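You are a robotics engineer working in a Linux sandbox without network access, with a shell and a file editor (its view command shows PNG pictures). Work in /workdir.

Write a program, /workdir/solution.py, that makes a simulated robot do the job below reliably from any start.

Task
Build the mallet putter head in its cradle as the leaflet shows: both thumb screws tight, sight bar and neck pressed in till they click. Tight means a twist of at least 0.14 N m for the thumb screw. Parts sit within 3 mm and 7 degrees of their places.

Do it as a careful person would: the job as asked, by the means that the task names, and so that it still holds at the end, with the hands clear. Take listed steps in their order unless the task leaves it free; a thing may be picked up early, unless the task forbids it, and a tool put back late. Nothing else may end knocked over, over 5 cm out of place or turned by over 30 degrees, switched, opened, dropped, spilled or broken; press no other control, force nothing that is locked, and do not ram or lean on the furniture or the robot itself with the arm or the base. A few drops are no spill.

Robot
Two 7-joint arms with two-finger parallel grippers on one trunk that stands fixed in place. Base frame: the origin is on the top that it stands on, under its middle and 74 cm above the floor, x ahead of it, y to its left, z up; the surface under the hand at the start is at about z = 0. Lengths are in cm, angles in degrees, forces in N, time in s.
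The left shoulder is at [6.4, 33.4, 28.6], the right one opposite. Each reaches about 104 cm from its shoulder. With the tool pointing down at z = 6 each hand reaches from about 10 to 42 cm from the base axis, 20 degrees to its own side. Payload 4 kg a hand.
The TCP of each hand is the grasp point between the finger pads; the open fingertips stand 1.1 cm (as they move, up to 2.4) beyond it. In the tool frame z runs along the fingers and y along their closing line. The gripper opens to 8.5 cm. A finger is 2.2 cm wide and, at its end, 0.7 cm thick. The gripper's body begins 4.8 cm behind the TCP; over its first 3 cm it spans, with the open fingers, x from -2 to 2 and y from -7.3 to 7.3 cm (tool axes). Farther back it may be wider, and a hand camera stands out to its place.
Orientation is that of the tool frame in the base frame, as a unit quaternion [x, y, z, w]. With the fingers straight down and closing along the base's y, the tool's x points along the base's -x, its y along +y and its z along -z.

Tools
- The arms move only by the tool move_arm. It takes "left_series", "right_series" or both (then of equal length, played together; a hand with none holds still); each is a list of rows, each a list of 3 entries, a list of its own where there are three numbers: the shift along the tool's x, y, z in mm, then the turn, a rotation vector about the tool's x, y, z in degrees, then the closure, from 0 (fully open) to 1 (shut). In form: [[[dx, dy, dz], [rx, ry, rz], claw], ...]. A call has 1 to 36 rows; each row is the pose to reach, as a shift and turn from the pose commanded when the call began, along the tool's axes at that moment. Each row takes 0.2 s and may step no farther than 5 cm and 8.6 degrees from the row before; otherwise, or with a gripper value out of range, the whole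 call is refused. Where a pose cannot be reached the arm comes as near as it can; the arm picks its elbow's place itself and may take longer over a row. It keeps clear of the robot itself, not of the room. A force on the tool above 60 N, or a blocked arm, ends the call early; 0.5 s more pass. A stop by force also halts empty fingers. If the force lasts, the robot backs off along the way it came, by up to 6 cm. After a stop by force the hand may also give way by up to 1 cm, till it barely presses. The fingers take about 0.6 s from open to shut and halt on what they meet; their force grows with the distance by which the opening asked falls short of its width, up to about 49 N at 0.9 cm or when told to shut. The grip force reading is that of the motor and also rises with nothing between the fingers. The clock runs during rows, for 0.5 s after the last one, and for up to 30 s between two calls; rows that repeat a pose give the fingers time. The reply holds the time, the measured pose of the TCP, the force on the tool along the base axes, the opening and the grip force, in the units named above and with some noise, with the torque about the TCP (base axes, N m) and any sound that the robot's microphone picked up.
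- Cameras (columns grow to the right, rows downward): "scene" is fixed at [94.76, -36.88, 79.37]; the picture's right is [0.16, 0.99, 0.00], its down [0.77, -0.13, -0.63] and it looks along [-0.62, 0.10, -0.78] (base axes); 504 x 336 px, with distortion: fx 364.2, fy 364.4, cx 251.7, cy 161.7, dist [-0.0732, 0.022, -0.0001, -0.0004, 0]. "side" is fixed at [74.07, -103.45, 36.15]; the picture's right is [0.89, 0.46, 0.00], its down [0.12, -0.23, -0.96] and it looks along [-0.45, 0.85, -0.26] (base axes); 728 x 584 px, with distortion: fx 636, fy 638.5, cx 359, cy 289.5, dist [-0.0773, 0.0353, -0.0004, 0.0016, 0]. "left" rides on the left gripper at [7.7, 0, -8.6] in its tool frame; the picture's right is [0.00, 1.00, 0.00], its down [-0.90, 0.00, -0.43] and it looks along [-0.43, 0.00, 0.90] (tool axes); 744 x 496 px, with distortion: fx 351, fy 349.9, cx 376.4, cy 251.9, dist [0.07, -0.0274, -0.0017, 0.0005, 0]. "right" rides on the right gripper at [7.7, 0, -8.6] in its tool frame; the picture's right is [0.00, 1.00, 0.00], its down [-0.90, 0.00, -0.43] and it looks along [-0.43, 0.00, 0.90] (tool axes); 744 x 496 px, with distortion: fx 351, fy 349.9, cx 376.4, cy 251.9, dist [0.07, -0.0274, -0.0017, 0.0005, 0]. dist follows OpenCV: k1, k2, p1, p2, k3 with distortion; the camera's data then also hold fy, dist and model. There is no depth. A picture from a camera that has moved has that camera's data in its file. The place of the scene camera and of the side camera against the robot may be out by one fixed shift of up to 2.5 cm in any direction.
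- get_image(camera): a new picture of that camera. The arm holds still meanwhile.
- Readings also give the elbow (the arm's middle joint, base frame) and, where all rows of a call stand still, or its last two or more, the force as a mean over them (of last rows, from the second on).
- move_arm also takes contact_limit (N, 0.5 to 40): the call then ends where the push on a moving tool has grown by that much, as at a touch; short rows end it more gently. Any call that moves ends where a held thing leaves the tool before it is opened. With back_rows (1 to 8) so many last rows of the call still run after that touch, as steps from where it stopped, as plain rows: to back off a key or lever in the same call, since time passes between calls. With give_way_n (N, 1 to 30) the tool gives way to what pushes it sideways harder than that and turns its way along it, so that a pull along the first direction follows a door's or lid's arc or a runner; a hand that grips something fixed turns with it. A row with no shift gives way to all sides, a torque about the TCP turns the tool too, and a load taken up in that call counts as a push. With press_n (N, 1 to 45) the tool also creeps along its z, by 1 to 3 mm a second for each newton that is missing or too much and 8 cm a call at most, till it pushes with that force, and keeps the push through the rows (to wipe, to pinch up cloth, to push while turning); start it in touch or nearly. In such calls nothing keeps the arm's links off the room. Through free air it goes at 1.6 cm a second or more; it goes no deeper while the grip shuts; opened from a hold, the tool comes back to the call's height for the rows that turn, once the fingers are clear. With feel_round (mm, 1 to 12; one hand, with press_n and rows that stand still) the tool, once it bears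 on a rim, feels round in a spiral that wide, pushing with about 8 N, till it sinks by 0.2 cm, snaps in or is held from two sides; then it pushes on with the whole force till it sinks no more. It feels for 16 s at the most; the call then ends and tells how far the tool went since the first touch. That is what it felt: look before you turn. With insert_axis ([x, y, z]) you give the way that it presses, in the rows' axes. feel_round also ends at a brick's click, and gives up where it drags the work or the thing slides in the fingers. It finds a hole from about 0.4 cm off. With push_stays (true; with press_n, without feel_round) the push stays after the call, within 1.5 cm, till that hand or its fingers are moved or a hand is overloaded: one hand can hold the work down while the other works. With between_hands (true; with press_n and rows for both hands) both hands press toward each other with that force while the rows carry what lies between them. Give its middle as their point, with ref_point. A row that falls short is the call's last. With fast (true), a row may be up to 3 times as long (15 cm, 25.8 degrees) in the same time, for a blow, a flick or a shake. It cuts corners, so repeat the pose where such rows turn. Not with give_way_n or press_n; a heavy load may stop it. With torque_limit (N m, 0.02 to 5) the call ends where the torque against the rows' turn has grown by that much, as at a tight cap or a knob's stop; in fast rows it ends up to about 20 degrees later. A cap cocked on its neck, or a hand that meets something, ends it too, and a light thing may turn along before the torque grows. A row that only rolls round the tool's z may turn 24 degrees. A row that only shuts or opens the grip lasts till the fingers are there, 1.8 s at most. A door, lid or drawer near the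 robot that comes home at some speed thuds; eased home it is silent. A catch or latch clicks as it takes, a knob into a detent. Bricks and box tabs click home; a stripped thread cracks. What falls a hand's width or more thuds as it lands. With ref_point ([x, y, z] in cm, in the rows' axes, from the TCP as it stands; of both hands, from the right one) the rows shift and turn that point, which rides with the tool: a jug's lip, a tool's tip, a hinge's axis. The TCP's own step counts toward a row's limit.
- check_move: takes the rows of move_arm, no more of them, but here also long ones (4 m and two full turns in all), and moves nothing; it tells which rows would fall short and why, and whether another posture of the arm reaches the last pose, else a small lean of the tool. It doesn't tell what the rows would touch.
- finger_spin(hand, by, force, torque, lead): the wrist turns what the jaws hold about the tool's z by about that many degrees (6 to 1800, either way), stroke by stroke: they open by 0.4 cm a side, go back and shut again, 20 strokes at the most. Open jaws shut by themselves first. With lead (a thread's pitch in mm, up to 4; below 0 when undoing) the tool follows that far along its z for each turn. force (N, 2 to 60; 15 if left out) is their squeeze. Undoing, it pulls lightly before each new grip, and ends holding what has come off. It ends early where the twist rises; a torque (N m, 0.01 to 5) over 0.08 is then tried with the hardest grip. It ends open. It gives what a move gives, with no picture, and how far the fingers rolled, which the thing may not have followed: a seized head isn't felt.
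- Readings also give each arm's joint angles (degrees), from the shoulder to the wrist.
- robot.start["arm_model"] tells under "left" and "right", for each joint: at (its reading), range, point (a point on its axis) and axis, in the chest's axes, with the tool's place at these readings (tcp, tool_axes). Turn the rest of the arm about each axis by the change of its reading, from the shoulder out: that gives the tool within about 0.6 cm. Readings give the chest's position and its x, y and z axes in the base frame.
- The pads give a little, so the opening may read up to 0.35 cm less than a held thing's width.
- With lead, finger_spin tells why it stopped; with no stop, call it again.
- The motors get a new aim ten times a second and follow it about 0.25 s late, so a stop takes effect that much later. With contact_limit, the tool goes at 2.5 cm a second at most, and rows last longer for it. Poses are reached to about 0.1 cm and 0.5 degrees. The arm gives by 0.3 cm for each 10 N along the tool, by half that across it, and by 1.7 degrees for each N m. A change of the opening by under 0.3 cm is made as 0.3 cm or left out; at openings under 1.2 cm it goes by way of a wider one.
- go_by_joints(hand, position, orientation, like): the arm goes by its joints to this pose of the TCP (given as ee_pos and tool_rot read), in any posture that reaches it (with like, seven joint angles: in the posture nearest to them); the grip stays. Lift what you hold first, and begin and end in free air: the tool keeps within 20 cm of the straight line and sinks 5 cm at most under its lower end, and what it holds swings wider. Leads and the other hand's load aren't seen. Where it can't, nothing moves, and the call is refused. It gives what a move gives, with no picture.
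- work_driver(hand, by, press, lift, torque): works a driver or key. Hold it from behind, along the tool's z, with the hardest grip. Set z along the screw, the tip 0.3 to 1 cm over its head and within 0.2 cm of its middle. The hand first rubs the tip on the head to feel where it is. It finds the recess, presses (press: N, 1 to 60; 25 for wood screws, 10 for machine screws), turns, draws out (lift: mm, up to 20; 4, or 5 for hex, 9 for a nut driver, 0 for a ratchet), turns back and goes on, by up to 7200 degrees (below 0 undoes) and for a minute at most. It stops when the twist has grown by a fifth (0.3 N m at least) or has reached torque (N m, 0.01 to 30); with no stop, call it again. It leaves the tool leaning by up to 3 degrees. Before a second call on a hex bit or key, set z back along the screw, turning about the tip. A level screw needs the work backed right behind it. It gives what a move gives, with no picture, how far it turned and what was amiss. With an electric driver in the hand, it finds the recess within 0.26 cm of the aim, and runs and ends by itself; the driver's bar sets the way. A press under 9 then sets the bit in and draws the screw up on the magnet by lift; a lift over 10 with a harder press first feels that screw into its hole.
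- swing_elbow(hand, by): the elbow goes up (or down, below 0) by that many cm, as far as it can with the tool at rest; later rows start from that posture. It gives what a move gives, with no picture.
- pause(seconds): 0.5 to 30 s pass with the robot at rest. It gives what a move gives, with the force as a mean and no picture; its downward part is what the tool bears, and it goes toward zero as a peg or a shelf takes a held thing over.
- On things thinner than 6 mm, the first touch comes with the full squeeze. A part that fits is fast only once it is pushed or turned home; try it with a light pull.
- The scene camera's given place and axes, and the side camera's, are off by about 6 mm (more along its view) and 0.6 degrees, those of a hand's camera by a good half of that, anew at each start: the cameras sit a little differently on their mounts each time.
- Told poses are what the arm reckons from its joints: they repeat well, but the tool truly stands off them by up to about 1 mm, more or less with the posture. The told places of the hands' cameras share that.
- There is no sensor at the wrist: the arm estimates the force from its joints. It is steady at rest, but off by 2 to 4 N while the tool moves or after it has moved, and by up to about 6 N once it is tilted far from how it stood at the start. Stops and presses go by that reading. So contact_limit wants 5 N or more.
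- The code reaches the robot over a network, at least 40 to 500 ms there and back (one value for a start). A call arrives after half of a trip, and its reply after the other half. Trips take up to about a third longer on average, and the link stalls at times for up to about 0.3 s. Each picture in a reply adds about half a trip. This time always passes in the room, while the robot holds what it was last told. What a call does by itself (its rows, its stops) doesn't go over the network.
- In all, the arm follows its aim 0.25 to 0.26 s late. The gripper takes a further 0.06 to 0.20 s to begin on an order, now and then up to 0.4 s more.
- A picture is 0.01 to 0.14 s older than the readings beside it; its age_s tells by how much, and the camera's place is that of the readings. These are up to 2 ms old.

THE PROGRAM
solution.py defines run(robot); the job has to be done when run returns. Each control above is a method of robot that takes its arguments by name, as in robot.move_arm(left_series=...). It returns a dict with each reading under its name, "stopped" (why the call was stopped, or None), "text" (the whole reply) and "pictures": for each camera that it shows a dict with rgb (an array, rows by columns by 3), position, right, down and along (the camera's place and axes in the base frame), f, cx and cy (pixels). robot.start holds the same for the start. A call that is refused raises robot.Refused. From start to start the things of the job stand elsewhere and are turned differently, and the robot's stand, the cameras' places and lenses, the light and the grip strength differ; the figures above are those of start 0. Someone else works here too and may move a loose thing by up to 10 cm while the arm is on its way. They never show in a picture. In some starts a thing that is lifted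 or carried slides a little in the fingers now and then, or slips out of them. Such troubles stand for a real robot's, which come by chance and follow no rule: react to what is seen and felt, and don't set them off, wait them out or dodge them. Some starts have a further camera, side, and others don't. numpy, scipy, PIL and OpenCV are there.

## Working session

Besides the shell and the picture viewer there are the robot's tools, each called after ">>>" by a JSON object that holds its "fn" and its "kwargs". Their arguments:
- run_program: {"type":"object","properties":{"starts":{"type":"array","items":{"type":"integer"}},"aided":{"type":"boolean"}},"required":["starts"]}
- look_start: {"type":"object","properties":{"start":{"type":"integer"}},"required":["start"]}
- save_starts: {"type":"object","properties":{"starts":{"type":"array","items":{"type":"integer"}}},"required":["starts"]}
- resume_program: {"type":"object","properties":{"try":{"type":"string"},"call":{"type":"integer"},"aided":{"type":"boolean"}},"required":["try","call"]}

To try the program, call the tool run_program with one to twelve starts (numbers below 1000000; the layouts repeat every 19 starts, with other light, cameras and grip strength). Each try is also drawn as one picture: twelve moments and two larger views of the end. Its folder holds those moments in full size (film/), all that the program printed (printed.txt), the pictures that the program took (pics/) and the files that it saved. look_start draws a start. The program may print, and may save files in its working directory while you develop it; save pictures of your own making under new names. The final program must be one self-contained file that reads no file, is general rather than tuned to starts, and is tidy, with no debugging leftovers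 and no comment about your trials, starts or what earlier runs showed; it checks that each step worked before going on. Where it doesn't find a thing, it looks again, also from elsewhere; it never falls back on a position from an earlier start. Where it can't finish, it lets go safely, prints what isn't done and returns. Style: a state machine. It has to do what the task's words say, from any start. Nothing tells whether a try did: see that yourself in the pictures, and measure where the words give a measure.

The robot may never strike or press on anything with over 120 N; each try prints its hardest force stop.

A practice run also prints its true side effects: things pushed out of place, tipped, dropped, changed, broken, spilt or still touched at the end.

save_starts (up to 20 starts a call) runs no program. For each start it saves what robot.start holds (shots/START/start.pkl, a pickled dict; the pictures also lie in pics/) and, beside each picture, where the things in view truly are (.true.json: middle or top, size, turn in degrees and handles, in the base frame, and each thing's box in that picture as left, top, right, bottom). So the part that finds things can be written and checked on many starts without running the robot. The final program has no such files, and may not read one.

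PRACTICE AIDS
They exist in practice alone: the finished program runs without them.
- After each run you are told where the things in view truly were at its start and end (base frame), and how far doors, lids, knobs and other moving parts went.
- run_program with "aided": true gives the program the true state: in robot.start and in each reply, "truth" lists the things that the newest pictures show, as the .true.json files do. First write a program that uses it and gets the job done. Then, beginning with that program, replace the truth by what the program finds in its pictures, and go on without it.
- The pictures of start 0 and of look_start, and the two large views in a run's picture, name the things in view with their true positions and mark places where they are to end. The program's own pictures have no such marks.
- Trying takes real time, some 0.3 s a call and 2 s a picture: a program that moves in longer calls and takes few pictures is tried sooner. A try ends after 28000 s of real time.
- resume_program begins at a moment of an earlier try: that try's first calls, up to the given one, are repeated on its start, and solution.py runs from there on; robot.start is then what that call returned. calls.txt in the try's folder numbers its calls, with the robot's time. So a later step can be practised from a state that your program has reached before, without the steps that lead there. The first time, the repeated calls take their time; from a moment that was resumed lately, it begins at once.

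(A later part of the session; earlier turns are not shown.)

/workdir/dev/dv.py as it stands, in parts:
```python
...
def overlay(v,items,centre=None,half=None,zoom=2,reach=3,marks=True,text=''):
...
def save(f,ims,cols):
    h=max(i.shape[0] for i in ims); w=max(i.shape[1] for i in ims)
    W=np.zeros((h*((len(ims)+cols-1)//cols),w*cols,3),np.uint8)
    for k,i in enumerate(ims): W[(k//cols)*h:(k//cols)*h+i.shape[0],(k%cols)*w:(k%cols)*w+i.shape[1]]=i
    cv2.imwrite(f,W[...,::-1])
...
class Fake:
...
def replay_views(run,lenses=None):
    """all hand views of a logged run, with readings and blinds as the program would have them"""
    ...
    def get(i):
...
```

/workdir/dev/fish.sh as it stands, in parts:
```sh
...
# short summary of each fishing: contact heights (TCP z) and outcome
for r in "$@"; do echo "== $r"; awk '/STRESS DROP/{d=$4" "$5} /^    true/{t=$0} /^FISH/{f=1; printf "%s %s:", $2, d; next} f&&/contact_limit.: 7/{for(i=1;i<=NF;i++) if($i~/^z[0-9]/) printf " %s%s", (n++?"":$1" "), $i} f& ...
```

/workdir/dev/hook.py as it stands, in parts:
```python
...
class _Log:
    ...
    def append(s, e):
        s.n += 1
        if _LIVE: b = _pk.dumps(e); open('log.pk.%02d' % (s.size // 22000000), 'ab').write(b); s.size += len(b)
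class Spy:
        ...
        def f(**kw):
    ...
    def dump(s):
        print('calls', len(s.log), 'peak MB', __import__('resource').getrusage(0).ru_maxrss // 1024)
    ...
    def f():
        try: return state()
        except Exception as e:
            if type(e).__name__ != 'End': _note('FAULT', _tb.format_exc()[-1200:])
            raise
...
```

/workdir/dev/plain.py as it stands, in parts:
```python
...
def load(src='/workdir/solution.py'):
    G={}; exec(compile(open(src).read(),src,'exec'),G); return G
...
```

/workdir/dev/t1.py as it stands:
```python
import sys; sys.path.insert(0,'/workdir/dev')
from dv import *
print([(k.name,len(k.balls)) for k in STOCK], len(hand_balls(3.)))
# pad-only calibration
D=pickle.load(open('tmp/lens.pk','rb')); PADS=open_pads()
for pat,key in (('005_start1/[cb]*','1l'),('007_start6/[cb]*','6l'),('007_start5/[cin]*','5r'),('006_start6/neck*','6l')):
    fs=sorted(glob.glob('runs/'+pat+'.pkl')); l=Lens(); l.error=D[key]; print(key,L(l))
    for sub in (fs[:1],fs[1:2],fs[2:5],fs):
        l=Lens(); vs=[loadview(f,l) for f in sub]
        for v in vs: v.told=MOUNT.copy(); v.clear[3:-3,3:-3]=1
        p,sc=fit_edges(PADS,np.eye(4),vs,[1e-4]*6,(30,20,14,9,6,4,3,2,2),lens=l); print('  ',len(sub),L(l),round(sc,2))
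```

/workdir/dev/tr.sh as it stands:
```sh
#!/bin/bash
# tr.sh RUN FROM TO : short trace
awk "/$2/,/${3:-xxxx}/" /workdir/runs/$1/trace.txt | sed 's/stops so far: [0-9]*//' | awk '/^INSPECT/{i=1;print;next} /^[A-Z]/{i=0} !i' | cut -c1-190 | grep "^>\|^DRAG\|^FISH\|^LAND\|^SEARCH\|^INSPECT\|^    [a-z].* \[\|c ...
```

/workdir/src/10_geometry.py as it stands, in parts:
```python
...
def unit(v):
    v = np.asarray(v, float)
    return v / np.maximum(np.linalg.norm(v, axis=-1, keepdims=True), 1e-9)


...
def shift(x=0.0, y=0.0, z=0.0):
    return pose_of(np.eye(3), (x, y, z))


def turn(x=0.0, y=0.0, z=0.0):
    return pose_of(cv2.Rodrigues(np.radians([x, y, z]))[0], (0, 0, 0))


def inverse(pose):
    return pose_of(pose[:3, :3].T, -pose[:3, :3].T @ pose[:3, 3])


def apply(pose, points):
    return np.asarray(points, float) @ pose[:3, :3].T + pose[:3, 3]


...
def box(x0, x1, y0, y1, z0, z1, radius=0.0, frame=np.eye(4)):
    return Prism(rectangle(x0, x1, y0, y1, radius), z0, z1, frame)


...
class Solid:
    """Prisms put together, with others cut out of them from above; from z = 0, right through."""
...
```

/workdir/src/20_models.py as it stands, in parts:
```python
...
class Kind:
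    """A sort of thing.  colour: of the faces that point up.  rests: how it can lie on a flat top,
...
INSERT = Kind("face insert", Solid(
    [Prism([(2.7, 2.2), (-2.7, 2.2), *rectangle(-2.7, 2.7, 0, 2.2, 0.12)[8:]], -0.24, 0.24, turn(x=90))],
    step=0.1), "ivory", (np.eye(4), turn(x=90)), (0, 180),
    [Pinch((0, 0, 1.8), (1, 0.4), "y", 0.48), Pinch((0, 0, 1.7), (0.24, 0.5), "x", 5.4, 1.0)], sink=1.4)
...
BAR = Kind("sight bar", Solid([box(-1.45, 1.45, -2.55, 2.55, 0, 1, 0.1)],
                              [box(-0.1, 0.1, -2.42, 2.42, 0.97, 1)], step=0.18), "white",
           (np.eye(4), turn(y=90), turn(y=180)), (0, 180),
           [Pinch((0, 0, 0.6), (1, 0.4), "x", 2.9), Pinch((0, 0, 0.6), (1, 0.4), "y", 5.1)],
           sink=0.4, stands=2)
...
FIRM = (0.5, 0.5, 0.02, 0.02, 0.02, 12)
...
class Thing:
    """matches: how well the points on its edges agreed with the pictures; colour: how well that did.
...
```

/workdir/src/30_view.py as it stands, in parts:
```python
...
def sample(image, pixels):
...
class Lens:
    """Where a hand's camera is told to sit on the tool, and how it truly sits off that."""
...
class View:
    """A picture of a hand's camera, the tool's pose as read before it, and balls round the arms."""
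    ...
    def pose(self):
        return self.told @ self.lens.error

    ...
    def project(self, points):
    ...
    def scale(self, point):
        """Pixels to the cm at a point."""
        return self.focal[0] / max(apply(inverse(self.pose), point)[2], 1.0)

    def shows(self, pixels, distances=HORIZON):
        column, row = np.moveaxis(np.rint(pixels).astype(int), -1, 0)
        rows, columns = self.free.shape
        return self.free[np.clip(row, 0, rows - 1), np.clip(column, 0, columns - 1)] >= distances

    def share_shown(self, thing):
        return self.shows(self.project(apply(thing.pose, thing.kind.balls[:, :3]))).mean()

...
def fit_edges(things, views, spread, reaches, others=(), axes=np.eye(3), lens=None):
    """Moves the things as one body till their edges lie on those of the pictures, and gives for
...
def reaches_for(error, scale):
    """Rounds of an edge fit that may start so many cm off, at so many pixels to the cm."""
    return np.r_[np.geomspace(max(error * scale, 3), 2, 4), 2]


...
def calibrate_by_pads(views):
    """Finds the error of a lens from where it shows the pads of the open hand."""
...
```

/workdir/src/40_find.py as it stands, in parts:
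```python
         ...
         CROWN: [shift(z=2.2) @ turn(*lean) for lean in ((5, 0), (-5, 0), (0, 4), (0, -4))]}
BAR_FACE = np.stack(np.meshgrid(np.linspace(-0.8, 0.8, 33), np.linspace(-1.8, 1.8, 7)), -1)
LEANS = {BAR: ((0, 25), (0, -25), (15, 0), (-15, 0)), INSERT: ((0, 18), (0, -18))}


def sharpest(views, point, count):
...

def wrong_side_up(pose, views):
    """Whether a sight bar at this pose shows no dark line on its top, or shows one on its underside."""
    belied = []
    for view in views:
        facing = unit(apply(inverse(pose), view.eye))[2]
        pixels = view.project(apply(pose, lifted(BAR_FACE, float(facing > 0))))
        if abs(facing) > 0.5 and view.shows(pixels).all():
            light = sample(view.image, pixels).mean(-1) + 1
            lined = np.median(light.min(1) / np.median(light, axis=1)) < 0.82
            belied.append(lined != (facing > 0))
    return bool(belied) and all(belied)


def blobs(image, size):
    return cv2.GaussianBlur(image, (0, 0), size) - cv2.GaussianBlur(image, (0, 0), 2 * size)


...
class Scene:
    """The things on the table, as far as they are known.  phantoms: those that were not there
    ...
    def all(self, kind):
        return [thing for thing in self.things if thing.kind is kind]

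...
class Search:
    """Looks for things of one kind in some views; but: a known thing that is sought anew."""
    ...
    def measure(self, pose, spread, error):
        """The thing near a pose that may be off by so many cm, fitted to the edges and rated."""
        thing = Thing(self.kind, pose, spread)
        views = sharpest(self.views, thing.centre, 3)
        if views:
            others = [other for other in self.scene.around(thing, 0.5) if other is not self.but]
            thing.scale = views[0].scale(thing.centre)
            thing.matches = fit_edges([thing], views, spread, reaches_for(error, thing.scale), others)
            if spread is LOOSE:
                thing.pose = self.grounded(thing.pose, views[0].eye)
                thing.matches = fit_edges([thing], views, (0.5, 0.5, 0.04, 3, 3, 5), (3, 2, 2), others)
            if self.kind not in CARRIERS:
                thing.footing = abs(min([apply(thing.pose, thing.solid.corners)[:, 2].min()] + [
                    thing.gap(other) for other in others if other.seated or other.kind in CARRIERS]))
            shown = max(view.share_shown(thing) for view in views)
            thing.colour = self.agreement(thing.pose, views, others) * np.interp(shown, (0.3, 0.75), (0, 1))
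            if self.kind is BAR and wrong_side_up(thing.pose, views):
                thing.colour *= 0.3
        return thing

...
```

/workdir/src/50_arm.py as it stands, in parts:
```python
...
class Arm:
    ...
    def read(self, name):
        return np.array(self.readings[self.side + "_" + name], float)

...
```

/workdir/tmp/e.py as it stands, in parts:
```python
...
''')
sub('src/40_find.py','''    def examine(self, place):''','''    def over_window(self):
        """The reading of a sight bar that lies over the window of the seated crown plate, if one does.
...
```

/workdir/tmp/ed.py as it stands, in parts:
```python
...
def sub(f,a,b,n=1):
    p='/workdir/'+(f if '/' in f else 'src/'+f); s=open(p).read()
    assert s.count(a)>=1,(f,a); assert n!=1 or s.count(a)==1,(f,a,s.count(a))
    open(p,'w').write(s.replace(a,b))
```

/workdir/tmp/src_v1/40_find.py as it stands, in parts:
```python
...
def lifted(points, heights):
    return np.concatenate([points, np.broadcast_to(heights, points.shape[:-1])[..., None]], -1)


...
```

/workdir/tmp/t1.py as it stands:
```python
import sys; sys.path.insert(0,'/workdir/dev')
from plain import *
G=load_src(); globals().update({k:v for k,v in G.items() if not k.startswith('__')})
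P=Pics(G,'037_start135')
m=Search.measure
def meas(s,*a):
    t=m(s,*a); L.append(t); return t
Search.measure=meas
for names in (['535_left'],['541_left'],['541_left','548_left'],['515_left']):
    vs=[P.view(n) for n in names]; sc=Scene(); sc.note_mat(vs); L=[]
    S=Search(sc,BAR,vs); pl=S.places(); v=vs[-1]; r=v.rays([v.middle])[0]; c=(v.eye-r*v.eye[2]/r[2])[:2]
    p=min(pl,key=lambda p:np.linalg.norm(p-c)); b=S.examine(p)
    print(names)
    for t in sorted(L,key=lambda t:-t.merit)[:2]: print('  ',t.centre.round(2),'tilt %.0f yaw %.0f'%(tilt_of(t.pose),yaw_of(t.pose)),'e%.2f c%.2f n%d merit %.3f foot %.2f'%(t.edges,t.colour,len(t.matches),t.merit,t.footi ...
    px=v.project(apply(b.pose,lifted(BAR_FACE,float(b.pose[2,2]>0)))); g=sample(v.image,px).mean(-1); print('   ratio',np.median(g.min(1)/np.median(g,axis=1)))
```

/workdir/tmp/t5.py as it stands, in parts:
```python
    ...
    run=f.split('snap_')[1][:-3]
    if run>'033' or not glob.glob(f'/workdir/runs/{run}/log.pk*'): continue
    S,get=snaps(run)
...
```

```bash
cd /workdir; dev/tr.sh 039_start62 "STRESS DROP face" "Done: face" | cut -c1-150; dev/tr.sh 039_start69 "STRESS DROP face" "Done: face" | cut -c1-150
```

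```text
>> STRESS DROP face insert [31.29 -17.94 9.28|y-43.1 t179.7]
>> the face insert slipped out of the fingers
>> the face insert is not in its seat
 true [ [34.8, -22.4, 0.6] tilt 109 err [-0.02 0.11 -0.13]
 face insert [34.50 -23.31 0.19|y164.9 t75.0] 0.79/0.91 s17 LOOSE
>> no grip found for the face insert
 true [ [34.8, -22.4, 0.6] tilt 109 err [-0.04 0. -0.08]
 face insert [34.48 -23.41 0.19|y164.7 t72.5] 0.84/0.90 s17 LOOSE
>> no grip found for the face insert
DRAG t=184
>> the face insert is not where it was seen
 true [ [34.7, -23.0, 0.2] tilt 90 err [-0.66 -3.34 0.32]
 face insert [33.76 -27.35 0.19|y164.7 t72.5] 0.84/0.90 s17 LOOSE
 true [ [34.7, -23.0, 0.2] tilt 90 err [0.02 0. 0.05]
 face insert [34.46 -24.06 0.19|y166.3 t87.1] 0.75/0.91 s17 LOOSE
>> no grip found for the face insert
DRAG t=221
 true [ [34.1, -27.0, 0.2] tilt 90 err [-0.05 -0.02 0.04]
 face insert [33.80 -28.09 0.24|y166.4 t90.0] 0.63/0.92 s17 
 right w5.4 seat=False cost n1 pick [29. 13. 2. -0. 0. 63.] place [ 40. -39. 2. 0. 0. -51.] [37.35 -56.90 0.24|y0.0 t90.0]
>> the jaws have shut to 0.00 cm, but not on the face insert as meant
 true [ [33.3, -26.7, 0.2] tilt 90 err [-0.05 -0.04 0. ]
 face insert [33.50 -25.67 0.20|y-13.2 t90.0] 0.80/0.95 s17 
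 right w5.4 seat=False cost n1 pick [ 28. 12. 2. 0. 0. -115.] place [ 40. -39. 2. 0. 0. -51.] [37.35 -56.90 0.24|y0.0 t90.0]
 true [ [37.0, -57.9, 0.2] tilt 90 err [ 0.02 -0.05 0.05]
 face insert [37.03 -56.85 0.25|y-0.7 t90.0] 0.65/0.91 s17 
 right w5.4 seat=False cost n2 pick [ 57. -58. 2. 25. 38. -33.] place [ 49. -9. 3. -36. 26. -126.] [37.35 -57.65 -0.00|y-45.0 t0.0]
 true [ [37.4, -57.6, 1.1] tilt 0 err [-0.04 -0.04 -0. ]
 face insert [37.36 -57.64 -0.00|y-45.1 t0.0] 0.98/0.87 s17 
 right w0.5 seat=True cost n1 pick [ 40. -38. 4. -0. 0. -7.] place [ 25. 39. 5. 0. 0. -84.] [25.25 -17.17 1.09|y135.1 t0.0]
>> Done: face insert into its slot
>> STRESS DROP face insert [25.93 -19.53 9.53|y89.8 t164.8]
>> the face insert slipped out of the fingers
>> the face insert is not in its seat
 true [ [27.8, -21.9, 2.8] tilt 90 err [-0.14 -0.02 0.04]
 face insert [26.57 -21.87 2.72|y87.7 t83.8] 0.71/0.56 s18 TUMBLED
 left w5.4 seat=False cost n1 pick [ 58. -71. 5. 6. -3. 69.] place [ 41. -67. 2. 0. 0. -23.] [21.95 -3.00 0.24|y0.0 t90.0]
 true [ [21.9, -4.2, 0.2] tilt 90 err [0.03 0.03 0.02]
 face insert [21.94 -3.07 0.22|y-0.2 t90.0] 0.68/0.92 s18 
 left w5.4 seat=False cost n2 pick [ 56. -74. 2. 9. 29. -17.] place [ 40. -24. 2. -56. 21. -111.] [21.95 -4.10 -0.00|y-45.0 t0.0]
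>> the face insert slipped out of the fingers
SEARCH t=426
 true [ [21.8, -4.3, 0.2] tilt 90 err [0.01 0.02 0.03]
 face insert [21.82 -3.18 0.23|y-0.5 t90.0] 0.80/0.82 s18 
 left w5.4 seat=False cost n2 pick [ 56. -74. 2. 9. 29. -17.] place [ 40. -25. 2. -56. 21. -110.] [21.60 -4.10 -0.00|y-45.0 t0.0]
 true [ [21.6, -4.0, 1.1] tilt 180 err [ 0.05 -0.02 -0. ]
 face insert [21.65 -4.02 -0.00|y-44.8 t0.0] 0.78/0.88 s18 
 left w0.5 seat=True cost n1 pick [ 40. -67. 4. 0. -0. 22.] place [ 57. -69. 5. 0. 0. -21.] [25.90 -20.00 1.13|y90.0 t0.0]
>> the face insert does not go down to its place
INSPECT t=576
 face insert [21.59 -3.94 -0.01|y135.9 t0.0] 0.70/0.93 s18 
 left w0.5 seat=True cost n1 pick [ 40. -67. 4. 0. 0. -157.] place [ 57. -70. 5. -0. -0. -20.] [25.66 -20.01 1.07|y90.1 t0.1]
>> the face insert does not go down to its place
INSPECT t=669
 face insert [21.53 -3.89 -0.01|y-44.8 t0.0] 0.78/0.92 s18 
 right w0.5 seat=True cost n1 pick [ 36. 75. 4. -13. 7. 60.] place [ 29. 48. 5. -10. 11. 43.] [25.71 -20.04 1.17|y-89.7 t0.1]
>> Done: face insert into its slot
```

```bash
cd /workdir; export OMP_NUM_THREADS=1 OPENBLAS_NUM_THREADS=1; cat > tmp/t6.py <<'E'
import sys; sys.path.insert(0,'/workdir/dev')
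from dv import *
out=[]
for d in sorted(glob.glob('/workdir/runs/0[1-9]*_start*'))[int(sys.argv[1])::2]:
    run=d.split('/')[-1]
    if not glob.glob(d+'/log.pk*') or not os.path.exists(d+'/trace.txt'): continue
    tr=open(d+'/trace.txt').read()
    if 'face insert slipped' not in tr or 'SURVEY t=0' not in tr: continue
    vs=replay_views(run); n=0
    for side in('left','right'):
        o=[v for v in vs if v.side==side and v.opening>8.45][:6]; calibrate_by_pads(o)
    for v in vs:
        for u in v.truth or []:
            if u['name']=='face insert' and 'centre' in u and 60<u.get('tilt',0)<120 and v.scale(np.array(u['centre']))>12 and v.shows(v.project(np.array(u['centre']))):
                for k in('free','clear','colours'): v.__dict__.pop(k,None)
                v.image=None; out.append((run,dict(v.__dict__,lens=(v.lens.mount,v.lens.error)),u)); n+=1
    print(run,n,end='; ',flush=True); del vs
pickle.dump(out,open('/workdir/tmp/ins%s.pk'%sys.argv[1],'wb')); print(out[0][2])
E
python3 tmp/t6.py 0 & python3 tmp/t6.py 1; wait
```

```text
022_start100 22; 013_start47 16; 022_start102 0; 020_start81 4; 022_start96 6; 022_start98 11; 020_start87 48; 023_start100 14; 023_start102 0; 020_start89 19; 023_start96 0; 022_start101 0; 023_start98 39; 022_start95 0; 034_start53 0; 022_start97 0; 022_start99 0; 039_start61 0; 023_start101 10; 039_start63 0; 023_start95 0; 023_start97 6; 039_start65 0; 023_start99 0; 039_start69 16; {'name': 'face insert', 'centre': [25.4, -15.5, 3.2], 'size': [5.4, 0.5, 2.2], 'yaw': -48.0, 'tilt': 65, 'foot_top_z': [2.5, 3.9]}
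034_start58 0; 039_start62 21; 039_start66 0; 039_start68 0; {'name': 'face insert', 'centre': [24.1, 1.2, 1.8], 'size': [5.4, 0.5, 2.2], 'yaw': -93.0, 'tilt': 90, 'foot_top_z': [1.6, 2.1]}
```

```bash
cd /workdir; for s in 61 63 65 66 68; do dev/tr.sh 039_start$s "STRESS DROP face" "Done: face" | grep "true\|STRESS" | cut -c1-70; done; cat > tmp/t7.py <<'E'
import sys; sys.path.insert(0,'/workdir/dev')
from dv import *
def data():
    out=[]
    for k in (0,1):
        for run,d,u in pickle.load(open(f'/workdir/tmp/ins{k}.pk','rb')):
            v=View.__new__(View); v.__dict__.update(d); l=Lens(); l.mount,l.error=d['lens']; v.lens=l
            v.image=cv2.GaussianBlur(v.rgb.astype(np.float32),(0,0),.7); out.append((run,v,u))
    return out
if __name__=='__main__':
    ims=[]; seen=set()
    for run,v,u in data():
        c=np.array(u['centre'])
        if v.opening<8 or v.scale(c)<16 or (run,round(c[0])) in seen: continue
        seen.add((run,round(c[0]))); ims.append(overlay(v,[],c,60,2.4))
    save('/workdir/tmp/x.png',ims[::max(1,len(ims)//15)][:15],5); print(len(ims))
E
OMP_NUM_THREADS=1 python3 tmp/t7.py
```

```text
>> STRESS DROP face insert [46.99 -28.21 9.06|y129.2 t179.9]
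 true [ [52.0, -31.4, 2.5] tilt 0 err [ 0.03 -0. -0.08]
 true [ [42.5, -48.9, 1.1] tilt 0 err [ 0.08 -0. -0. ]
>> STRESS DROP face insert [35.03 -20.70 12.14|y85.9 t145.2]
 true [ [34.4, -27.2, 2.5] tilt 0 err [0.01 0.06 0.01]
 true [ [36.3, 6.7, 1.1] tilt 0 err [-0.02 0.09 -0. ]
>> STRESS DROP face insert [31.43 -26.79 9.17|y-91.2 t179.9]
 true [ [32.3, -29.5, 2.0] tilt 16 err [-0.08 0.15 0.5 ]
 true [ [45.5, -38.3, 1.1] tilt 0 err [-0.09 0.05 -0. ]
>> STRESS DROP face insert [33.45 -15.03 9.03|y90.3 t179.3]
 true [ [33.9, -18.0, 1.3] tilt 0 err [ 0.01 0.02 -0.03]
>> STRESS DROP face insert [45.03 -28.17 12.17|y-40.3 t131.0]
 true [ [44.7, -28.1, 1.1] tilt 0 err [ 0.03 0.01 -0. ]
27
```

View /workdir/tmp/x.png

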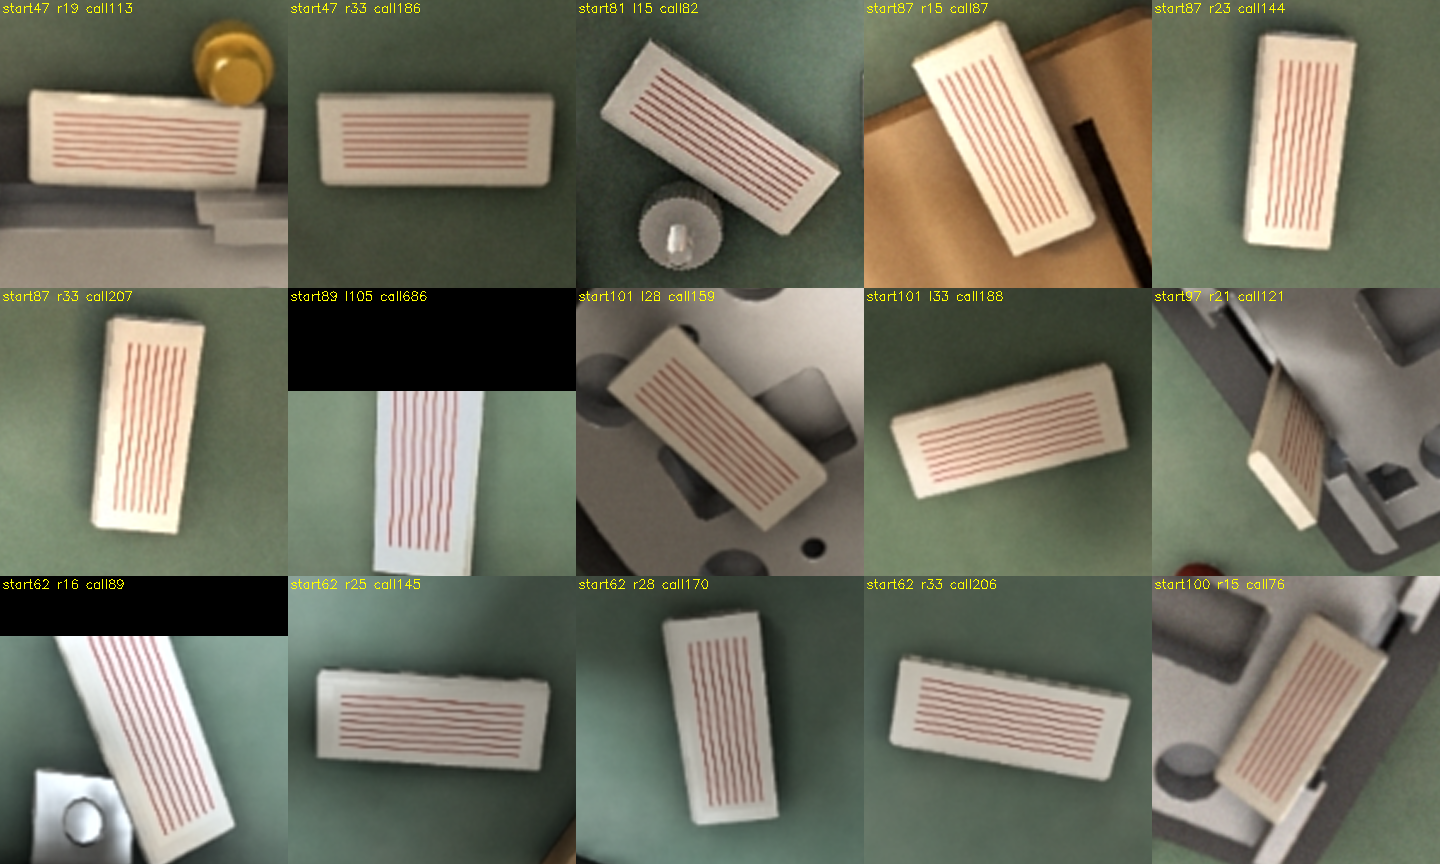

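```bash
cd /workdir; cat > tmp/t8.py <<'E'
import sys; sys.path.insert(0,'/workdir/tmp')
from t7 import *
PL=Kind('x',Solid([box(-2.7,2.7,-.24,.24,0,2.2)],step=.1),'ivory')
def fitted():
    for run,v,u in data():
        c=np.array(u['centre'])
        if v.scale(c)<15 or abs(u['tilt']-90)>1 or v.opening<5.8: continue
        t=Thing(PL,shift(*c)@turn(z=u['yaw'])@turn(x=90)@shift(z=-1.1))
        if v.share_shown(t)<1: continue
        e=fit_edges([t],[v],(.3,.3,.1,.1,.1,3),reaches_for(.3,v.scale(c))).mean()
        if e>.55: yield run,v,u,t
if __name__=='__main__':
    ims=[]; seen={}
    for run,v,u,t in fitted():
        g=np.stack(np.meshgrid(np.arange(-3,3,1/58),np.arange(2.5,-.3,-1/58)),-1); p=np.dstack([g[...,0],np.full(g.shape[:2],.24),g[...,1]])
        im=cv2.remap(v.rgb,v.project(apply(t.pose,p)).astype(np.float32),None,cv2.INTER_CUBIC); cv2.putText(im,'%s %d s%d'%(run,v.call,v.scale(t.centre)),(2,10),0,.35,(255,255,0)); ims.append(im)
    save('/workdir/tmp/x.png',ims[::max(1,len(ims)//20)][:20],4); print(len(ims))
E
OMP_NUM_THREADS=1 python3 tmp/t8.py
```

```text
127
```

View /workdir/tmp/x.png

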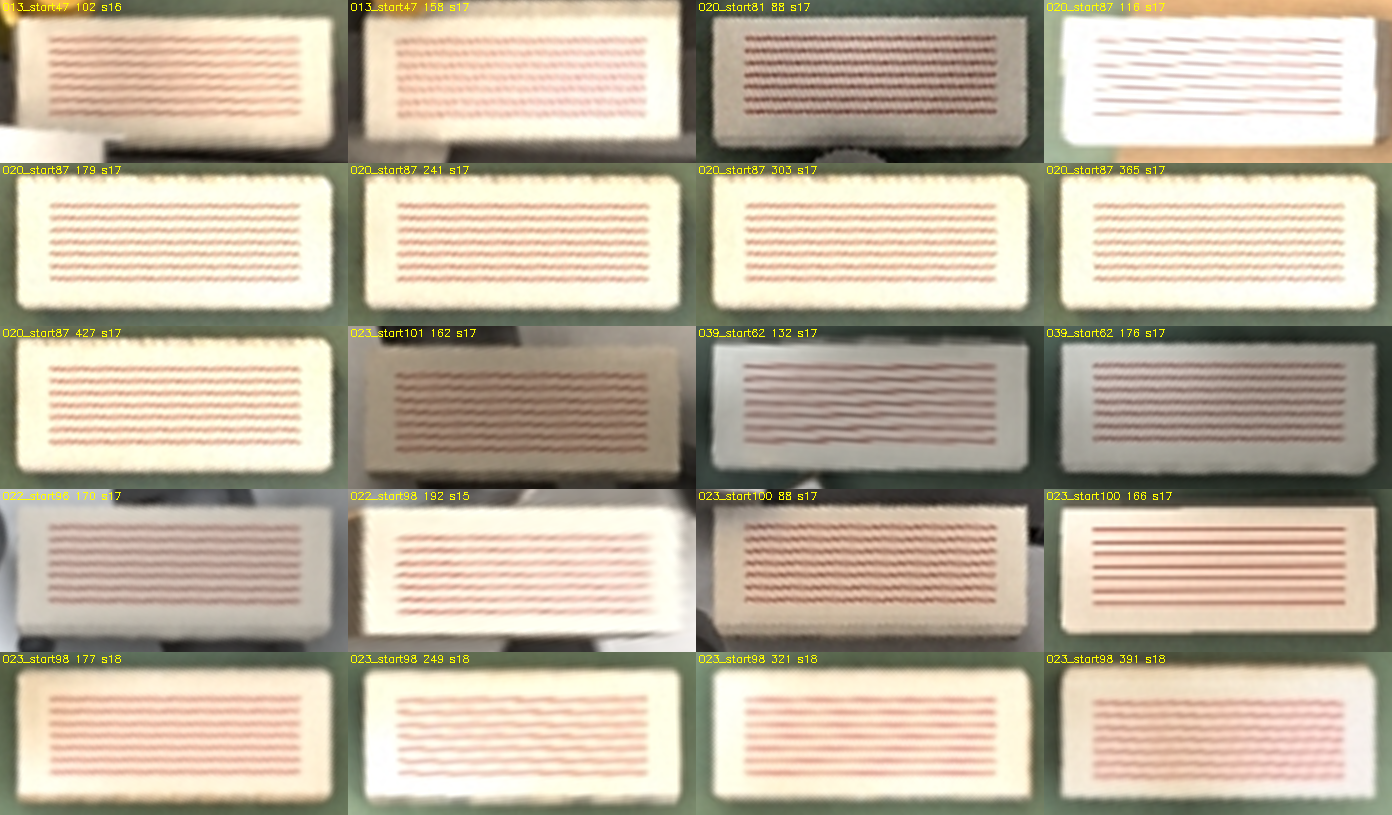

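```bash
cd /workdir; cat > tmp/t9.py <<'E'
import sys; sys.path.insert(0,'/workdir/tmp')
from t8 import *
import collections
G=collections.OrderedDict()
def face(v,pose,xs,zs):
    g=np.stack(np.meshgrid(xs,zs),-1); p=np.dstack([g[...,0],np.full(g.shape[:2],.24),g[...,1]])
    return sample(v.image,v.project(apply(pose,p)))
for run,v,u,t in fitted():
    zs=np.arange(.2,2.01,.02); L=np.log(face(v,t.pose,np.linspace(-1.9,1.9,40),zs).mean(1)+6); red=L[:,0]-L[:,1]
    sc=[red[np.abs(zs-c)<.735].mean()-red[np.abs(zs-c)>=.735].mean() for c in np.arange(.9,1.301,.02)]
    off=.9+.02*np.argmax(sc)-1.1
    eye=unit(apply(inverse(t.pose),v.eye)-(0,0,1.1))
    def corner(sx,z,sz):
        a=face(v,t.pose,[sx*2.66],[z-sz*.04])[0,0]; f=face(v,t.pose,[sx*2.45],[z-sz*.25])[0,0]; b=face(v,t.pose,[sx*2.95],[z+sz*.25])[0,0]
        return (a-b)@(f-b)/((f-b)@(f-b))
    cor=np.mean([corner(s,2.2,1)-corner(s,0,-1) for s in(-1,1)])
    G.setdefault((run,tuple(np.round(u['centre']).astype(int).tolist()),int(u['yaw']/20)),[]).append('%+.2f/%+.1f(%+.1f)'%(off,cor,eye[2]))
for k,a in G.items(): print(k[0],k[1][2],' '.join(list(dict.fromkeys(a))[:8]))
E
OMP_NUM_THREADS=1 python3 tmp/t9.py
```

```text
013_start47 2 +0.08/+0.3(-0.2) +0.08/+2.1(+0.4) +0.08/+0.4(+0.5) +0.08/-0.2(+0.0) +0.08/+0.6(+0.6) +0.06/+0.2(-0.0) +0.08/+0.4(+0.6) +0.10/+1.6(+0.5)
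013_start47 0 +0.04/+0.3(+0.4) +0.12/+0.5(-0.4) -0.02/+0.2(+0.9)
020_start81 0 +0.06/+0.5(+0.3) +0.10/+0.5(-0.3) +0.06/+0.5(+0.8)
020_start87 2 +0.08/+0.3(-0.2) +0.06/+0.5(+0.4) +0.20/+0.6(-0.8)
020_start87 2 +0.18/+0.6(-0.7) +0.08/+0.3(-0.0) +0.00/+0.3(+0.9)
020_start87 0 +0.12/+0.4(-0.1) +0.02/+0.3(+0.3) +0.08/+0.5(+0.9) +0.04/+0.4(+0.3) +0.10/+0.5(+0.9) +0.04/+0.3(+0.3) +0.14/+0.5(+0.9) +0.10/+0.4(-0.1)
020_start87 0 +0.12/+0.5(-0.1) +0.04/+0.3(+0.3) -0.10/+0.2(+0.9) +0.12/+0.4(-0.0) +0.04/+0.4(+0.3) +0.00/+0.4(+0.9) +0.10/+0.4(-0.1) +0.02/+0.3(+0.3)
020_start89 0 -0.12/-0.4(+0.3) -0.08/-0.1(-0.3)
023_start101 3 -0.10/-0.2(+0.3) -0.08/+0.2(-0.4) -0.08/-0.3(-0.5)
023_start101 0 -0.12/-0.3(+0.4) -0.08/-0.2(-0.1) -0.08/-0.5(-0.8)
039_start62 0 +0.10/+0.4(-0.2) +0.06/+0.4(+0.4) +0.10/+0.2(-0.0)
039_start62 0 +0.12/+0.4(-0.4) +0.06/+0.4(+0.3) +0.14/+0.6(-0.4)
039_start62 0 +0.08/+0.2(+0.0) +0.10/+0.3(-0.2) +0.10/+0.6(+0.4)
039_start62 0 +0.08/+0.4(+0.4) +0.12/+0.3(-0.3) +0.10/+0.5(+0.9)
022_start96 3 +0.06/+0.8(+0.4) +0.10/-1.0(-0.3) +0.08/+0.2(-0.1) +0.08/+1.7(+0.1)
022_start98 3 -0.10/-0.1(-0.1) -0.08/-0.1(-0.3) -0.06/+0.2(-0.5) -0.06/+0.5(-0.2) -0.06/+33.9(-0.8) -0.10/+0.2(+0.2) -0.08/-0.0(-0.3)
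023_start100 3 +0.06/+0.4(-0.3) +0.02/-2.7(+0.3) +0.12/+0.4(-0.4) +0.04/-3.4(+0.3)
023_start100 0 +0.12/+0.5(-0.4) +0.08/+0.5(+0.4)
023_start100 0 +0.10/+0.2(-0.4) +0.06/+0.3(+0.4) +0.08/+0.4(+0.2)
023_start98 3 -0.08/-0.1(+0.3) -0.08/-0.3(-0.4) -0.12/-0.5(+0.4)
023_start98 0 -0.12/-0.5(+0.4) -0.02/-0.1(-0.3)
023_start98 0 -0.08/-0.2(-0.4) -0.12/-0.2(+0.4) -0.08/+0.1(+0.4)
023_start98 0 -0.10/-0.4(+0.4) -0.04/-0.2(-0.4) -0.06/-0.6(-0.4)
023_start98 0 -0.08/-0.3(-0.4) -0.12/-0.2(+0.4) -0.08/-0.1(-0.9) -0.12/-0.1(+0.4) -0.06/-0.3(-0.4)
023_start98 0 -0.08/-0.2(+0.1) -0.04/-0.2(-0.3) -0.06/-0.5(-0.4)
023_start98 0 -0.04/-0.2(-0.4) -0.10/-0.2(+0.4) -0.06/-0.5(-0.8)
039_start69 3 +0.10/+0.6(-0.1) +0.12/+0.3(-0.3) +0.04/-0.0(+0.4) +0.08/+0.6(+0.6) +0.10/+0.2(-0.4)
039_start69 0 +0.10/+0.1(-0.4) +0.06/+0.2(+0.3) +0.16/+0.5(-0.8) +0.06/+0.1(+0.4) +0.10/+0.1(-0.0) +0.08/+0.1(-0.8)
```

```bash
cd /workdir; python3 - <<'E'
import sys; sys.path.insert(0,'tmp')
from ed import sub
s=open('src/40_find.py').read()
i=s.index('def wrong_side_up'); j=s.index('def blobs(')
s=s[:i]+'''def faces_shown(frame, half, views):
    """For a slab of that half size round the frame's origin, which of its two faces (1 or -1, along z)
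    each view looks at, and its colours in rows along x."""
    for view in views:
        facing = unit(apply(inverse(frame), view.eye))[2]
        pixels = view.project(apply(frame, lifted(FACE_GRID, np.sign(facing)) * half))
        if abs(facing) > 0.68 and view.shows(pixels).all():
            yield np.sign(facing), sample(view.image, pixels) + 6


def bar_belied(pose, views):
    """Whether a sight bar at this pose shows no dark line on its top, or shows one on its underside."""
    belied = []
    for face, colours in faces_shown(pose @ shift(z=0.5) @ turn(z=90), (1.8, 0.8, 0.5), views):
        light = colours.mean(-1)
        belied.append((np.median(light.min(0) / np.median(light, axis=0)) < 0.82) != (face > 0))
    return bool(belied) and all(belied)


def insert_righted(pose, views):
    """The pose of a face insert that lies on a face, turned so that its red lines are nearer to its top."""
    offset = 0
    for _, colours in faces_shown(pose @ shift(z=1.1) @ turn(x=90), (1.9, 0.9, 0.24), views):
        red, green, _ = np.log(colours.mean(1)).T
        bands = np.convolve(red - green, np.ones(round(0.8 * len(red))), "valid")
        offset += np.argmax(bands) - len(bands) // 2
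    return pose @ shift(z=2.2) @ turn(y=180) if offset < 0 else pose


'''+s[j:]
open('src/40_find.py','w').write(s)
sub('src/40_find.py','BAR_FACE = np.stack(np.meshgrid(np.linspace(-0.8, 0.8, 33), np.linspace(-1.8, 1.8, 7)), -1)\n','')
sub('src/40_find.py','INSERT: ((0, 18), (0, -18))}\n','INSERT: ((0, 18), (0, -18))}\nFACE_GRID = np.stack(np.meshgrid(np.linspace(-1, 1, 31), np.linspace(-1, 1, 91)), -1)\n')
sub('src/40_find.py','''            if self.kind is BAR and wrong_side_up(thing.pose, views):
                thing.colour *= 0.3
''','''            if self.kind is BAR and bar_belied(thing.pose, views):
                thing.colour *= 0.3
            if self.kind is INSERT and abs(thing.pose[2, 1]) > 0.7 and thing.scale > 12:
                thing.pose = insert_righted(thing.pose, views)
''')
E
cat > tmp/t10.py <<'E'
import sys; sys.path.insert(0,'/workdir/tmp')
from t7 import *
import collections
G=collections.OrderedDict()
for run,v,u in data():
    c=np.array(u['centre'])
    if abs(u['tilt']-90)>1 or v.opening<5.8: continue
    s=Search(Scene(),INSERT,[v]); ref=shift(*c)@turn(z=u['yaw'])@turn(x=90)@shift(z=-1.1); o=''
    for p in(ref,ref@shift(z=2.2)@turn(y=180)):
        t=s.measure(shift(.1,-.1)@p,FIRM,.4); o+='+' if t.pose[:3,2]@ref[:3,2]>0 else '-'
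    G.setdefault((run,tuple(np.round(c).astype(int).tolist()),int(u['yaw']/20)),[]).append({'++':'+','--':'-','+-':'.','-+':'X'}[o])
print(' | '.join(k[0][9:]+' '+''.join(a) for k,a in G.items()))
E
export OMP_NUM_THREADS=1; python3 tmp/t10.py; sed -i '$d' tmp/t1.py; python3 tmp/t1.py | grep '\*'; python3 - <<'E'
import pickle
for k in (0,1):
    for run,d,u in pickle.load(open(f'/workdir/tmp/ins{k}.pk','rb')):
        if run in('039_start69','039_start62') and u['centre'][2]<.5 and u['centre'][0] in (21.8,37.0): print(run,d['call'],u['centre'],u['yaw'])
E
```

```text
47 ++++++..++ | 47 ++. | 81 ++. | 87 +++. | 87 ++. | 87 ++.++.++.++.++.++. | 87 ++.++.++.++. | 89 .-----.-- | 101 ---- | 101 ---. | 97 ---- | 62 +++ | 62 +++ | 62 +++ | 62 ++. | 96 +++++ | 98 -----...--. | 100 ++++. | 100 +++ | 100 +++ | 98 ---- | 98 --- | 98 --- | 98 --- | 98 --.--- | 98 --- | 98 --. | 69 +++++ | 69 ++.+++.
   [29.8  -0.72  0.5 ] tilt 180 yaw -121 e0.78 c0.91 n141 merit 1.549 foot 0.00 0.02 *
   [29.65 -0.71  0.5 ] tilt 180 yaw -121 e0.67 c0.97 n140 merit 1.505 foot 0.00 0.02 *
   [29.76 -0.76  0.5 ] tilt 180 yaw -121 e0.56 c0.96 n265 merit 1.646 foot 0.00 0.02 *
   [32.41 -2.    0.49] tilt 0 yaw -0 e0.94 c0.91 n246 merit 1.877 foot 0.01 0.02 *
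039_start62 206 [37.0, -57.9, 0.2] -1.0
039_start62 211 [37.0, -57.9, 0.2] -1.0
039_start62 219 [37.0, -57.9, 0.2] -1.0
039_start69 280 [21.8, -4.3, 0.2] 180.0
039_start69 287 [21.8, -4.3, 0.2] 180.0
039_start69 290 [21.8, -4.3, 0.2] 180.0
039_start69 302 [21.8, -4.3, 0.2] 180.0
039_start69 309 [21.8, -4.3, 0.2] 180.0
```

```bash
cd /workdir && ls && cat build.sh && wc -l src/*.py && ls runs | tail -20
```

```text
build.sh
dev
pics
runs
shots
solution.py
src
start0
tmp
#!/bin/bash
# ./build.sh            final program; ./build.sh dev [extra files]  with logging hook
cd /workdir
if [ "$1" = dev ]; then shift; cat src/*.py "$@" dev/hook.py > solution.py; else cat src/*.py > solution.py; fi
python3 -m py_compile solution.py && wc -l solution.py; rm -rf __pycache__
    18 src/00_head.py
   220 src/10_geometry.py
    71 src/15_hand.py
   231 src/20_models.py
   301 src/30_view.py
   567 src/40_find.py
   217 src/50_arm.py
    63 src/55_scene.py
   334 src/60_plan.py
   101 src/65_rig.py
   635 src/70_job.py
  2758 total
036_start60
037_start127
037_start128
037_start129
037_start130
037_start131
037_start132
037_start133
037_start134
037_start135
038_start135
039_start61
039_start62
039_start63
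039_start64
039_start65
039_start66
039_start67
039_start68
039_start69
```

```bash
cd /workdir && cat dev/stress4.py && cat dev/stress2.py && grep -n "def insert_righted" -B2 -A30 src/40_find.py
```

```text
# ---- dev only: lets go of parts while the hand is moving, small ones with a tilt ----
_carry=Job.carry; _seen=set(); _rng=[]
def carry(self):
    arm,tr=self.arm,self.transfer; kind=self.part.kind
    if not _rng: _rng.append(np.random.default_rng(int(np.asarray(arm.robot.start['pictures']['left']['rgb']).sum())))
    r=_rng[0]
    if self.step.name not in _seen and self.holding() and kind is self.step.kind:
        _seen.add(self.step.name)
        if r.random()<{BODY:.5,CROWN:.7,INSERT:.7,BRASS:.35,RED:.35,SCREW:.55,BAR:1,NECK:.8}[kind]:
            way=Router(self.scene,arm,self.rig.other(arm).balls()).route(arm.joints,arm.tool,tr.above_goal(),tr.balls(),[self.part],TRAVEL_HEIGHT)
            if way:
                arm.parked=False; poses=way[0][:1+int(r.random()**.7*len(way[0]))]; stopped=arm.move(poses[:-3],checked=True); poses=poses[-3:]
                if kind not in CARRIERS and r.random()<(.7 if kind is BAR else .35) and lean_of(arm.tool)<25:
                    tilted=line(arm.tool,raised(arm.tool,3)@turn(y=r.choice([-50,-35,35,50])))
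                    if self.scene.gap(carried(tilted,tr.balls()),[self.part]).min()>1 and arm.can_reach(tilted): poses=tilted
                if not stopped:
                    rows=arm.rows(line(arm.tool,poses[0])+poses[1:])
                    for row in rows[-2:]: row[2]=1-min(tr.grip.width+1.5,8.5)/8.5
                    arm.call('move_arm',**{arm.side+'_series':rows})
                    _note('>> STRESS DROP',kind.name,_P(arm.tool)); arm.set_opening(tr.grip.width+1.5); arm.set_opening(0.0)
    return _carry(self)
Job.carry=carry
_loc=Job.locate
def locate(self):
    s=_loc(self)
    for u in self.rig.arms[0].robot.truth or []:
        if u['name']==self.part.kind.name and 'centre' in u and np.linalg.norm(self.part.centre-u['centre'])<4: _note('    true [',u['centre'],'tilt',u.get('tilt'),'err',(self.part.centre-u['centre']).round(2))
    return s
Job.locate=locate
_fin=Job.finish
def finish(self):
    self.rig.look_at(self.cradle.centre,WIDE)
    _note('>> TILTS',[(u['name'],u.get('tilt')) for u in self.rig.arms[0].robot.truth or [] if (u.get('tilt') or 0)>2])
    return _fin(self)
Job.finish=finish

# ---- dev only: drops the insert on to the body, twice, and ends after the insert's step ----
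_lower=Job.lower; _n=[0]; _rng=[]; _steps=leaflet_steps
def leaflet_steps(): return _steps()[:2]
def lower(self):
    arm,tr=self.arm,self.transfer
    if not _rng: _rng.append(np.random.default_rng(int(np.asarray(arm.robot.start['pictures']['left']['rgb']).sum())))
    if self.part.kind is INSERT and tr.to_seat and _n[0]<1:
        _n[0]+=1; r=_rng[0]; B=self.scene.first(BODY).pose
        d=B[:3,:3]@np.array([r.uniform(-2,2),r.uniform(0,6) if r.random()<.65 else r.uniform(-.3,.3),0])
        arm.move(line(arm.tool,shift(*d)@arm.tool@turn(z=r.uniform(-40,40)*(np.abs(d@B[:3,1])>.4),x=r.uniform(-8,8))))
        _note('   STRESS DROP',_P(arm.tool)); arm.set_opening(tr.grip.width+1.5); arm.move([arm.tool]*3); arm.set_opening(0.0)
        return self.lost
    return _lower(self)
Job.lower=lower
46-
47-
48:def insert_righted(pose, views):
49-    """The pose of a face insert that lies on a face, turned so that its red lines are nearer to its top."""
50-    offset = 0
51-    for _, colours in faces_shown(pose @ shift(z=1.1) @ turn(x=90), (1.9, 0.9, 0.24), views):
52-        red, green, _ = np.log(colours.mean(1)).T
53-        bands = np.convolve(red - green, np.ones(round(0.8 * len(red))), "valid")
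54-        offset += np.argmax(bands) - len(bands) // 2
55-    return pose @ shift(z=2.2) @ turn(y=180) if offset < 0 else pose
56-
57-
58-def blobs(image, size):
59-    return cv2.GaussianBlur(image, (0, 0), size) - cv2.GaussianBlur(image, (0, 0), 2 * size)
60-
61-
62-def fill_cells(cells, prisms, pose, value):
63-    for prism in prisms:
64-        outline = (apply(pose, prism.corners)[:, :2] - TABLE[0, 0]) / CELL
65-        cv2.fillConvexPoly(cells, cv2.convexHull(np.rint(outline).astype(np.int32)), value)
66-
67-
68-def distances_in(cells):
69-    """For each of the marked cells, how far it is to an unmarked one."""
70-    return CELL * cv2.distanceTransform(cells.astype(np.uint8), cv2.DIST_L2, 5)
71-
72-
73-class Scene:
74-    """The things on the table, as far as they are known.  phantoms: those that were not there
75-    when they were looked at again.  bases: where the arms stand on it.  margin: how far to keep
76-    from tall things."""
77-
78-    def __init__(self):
```

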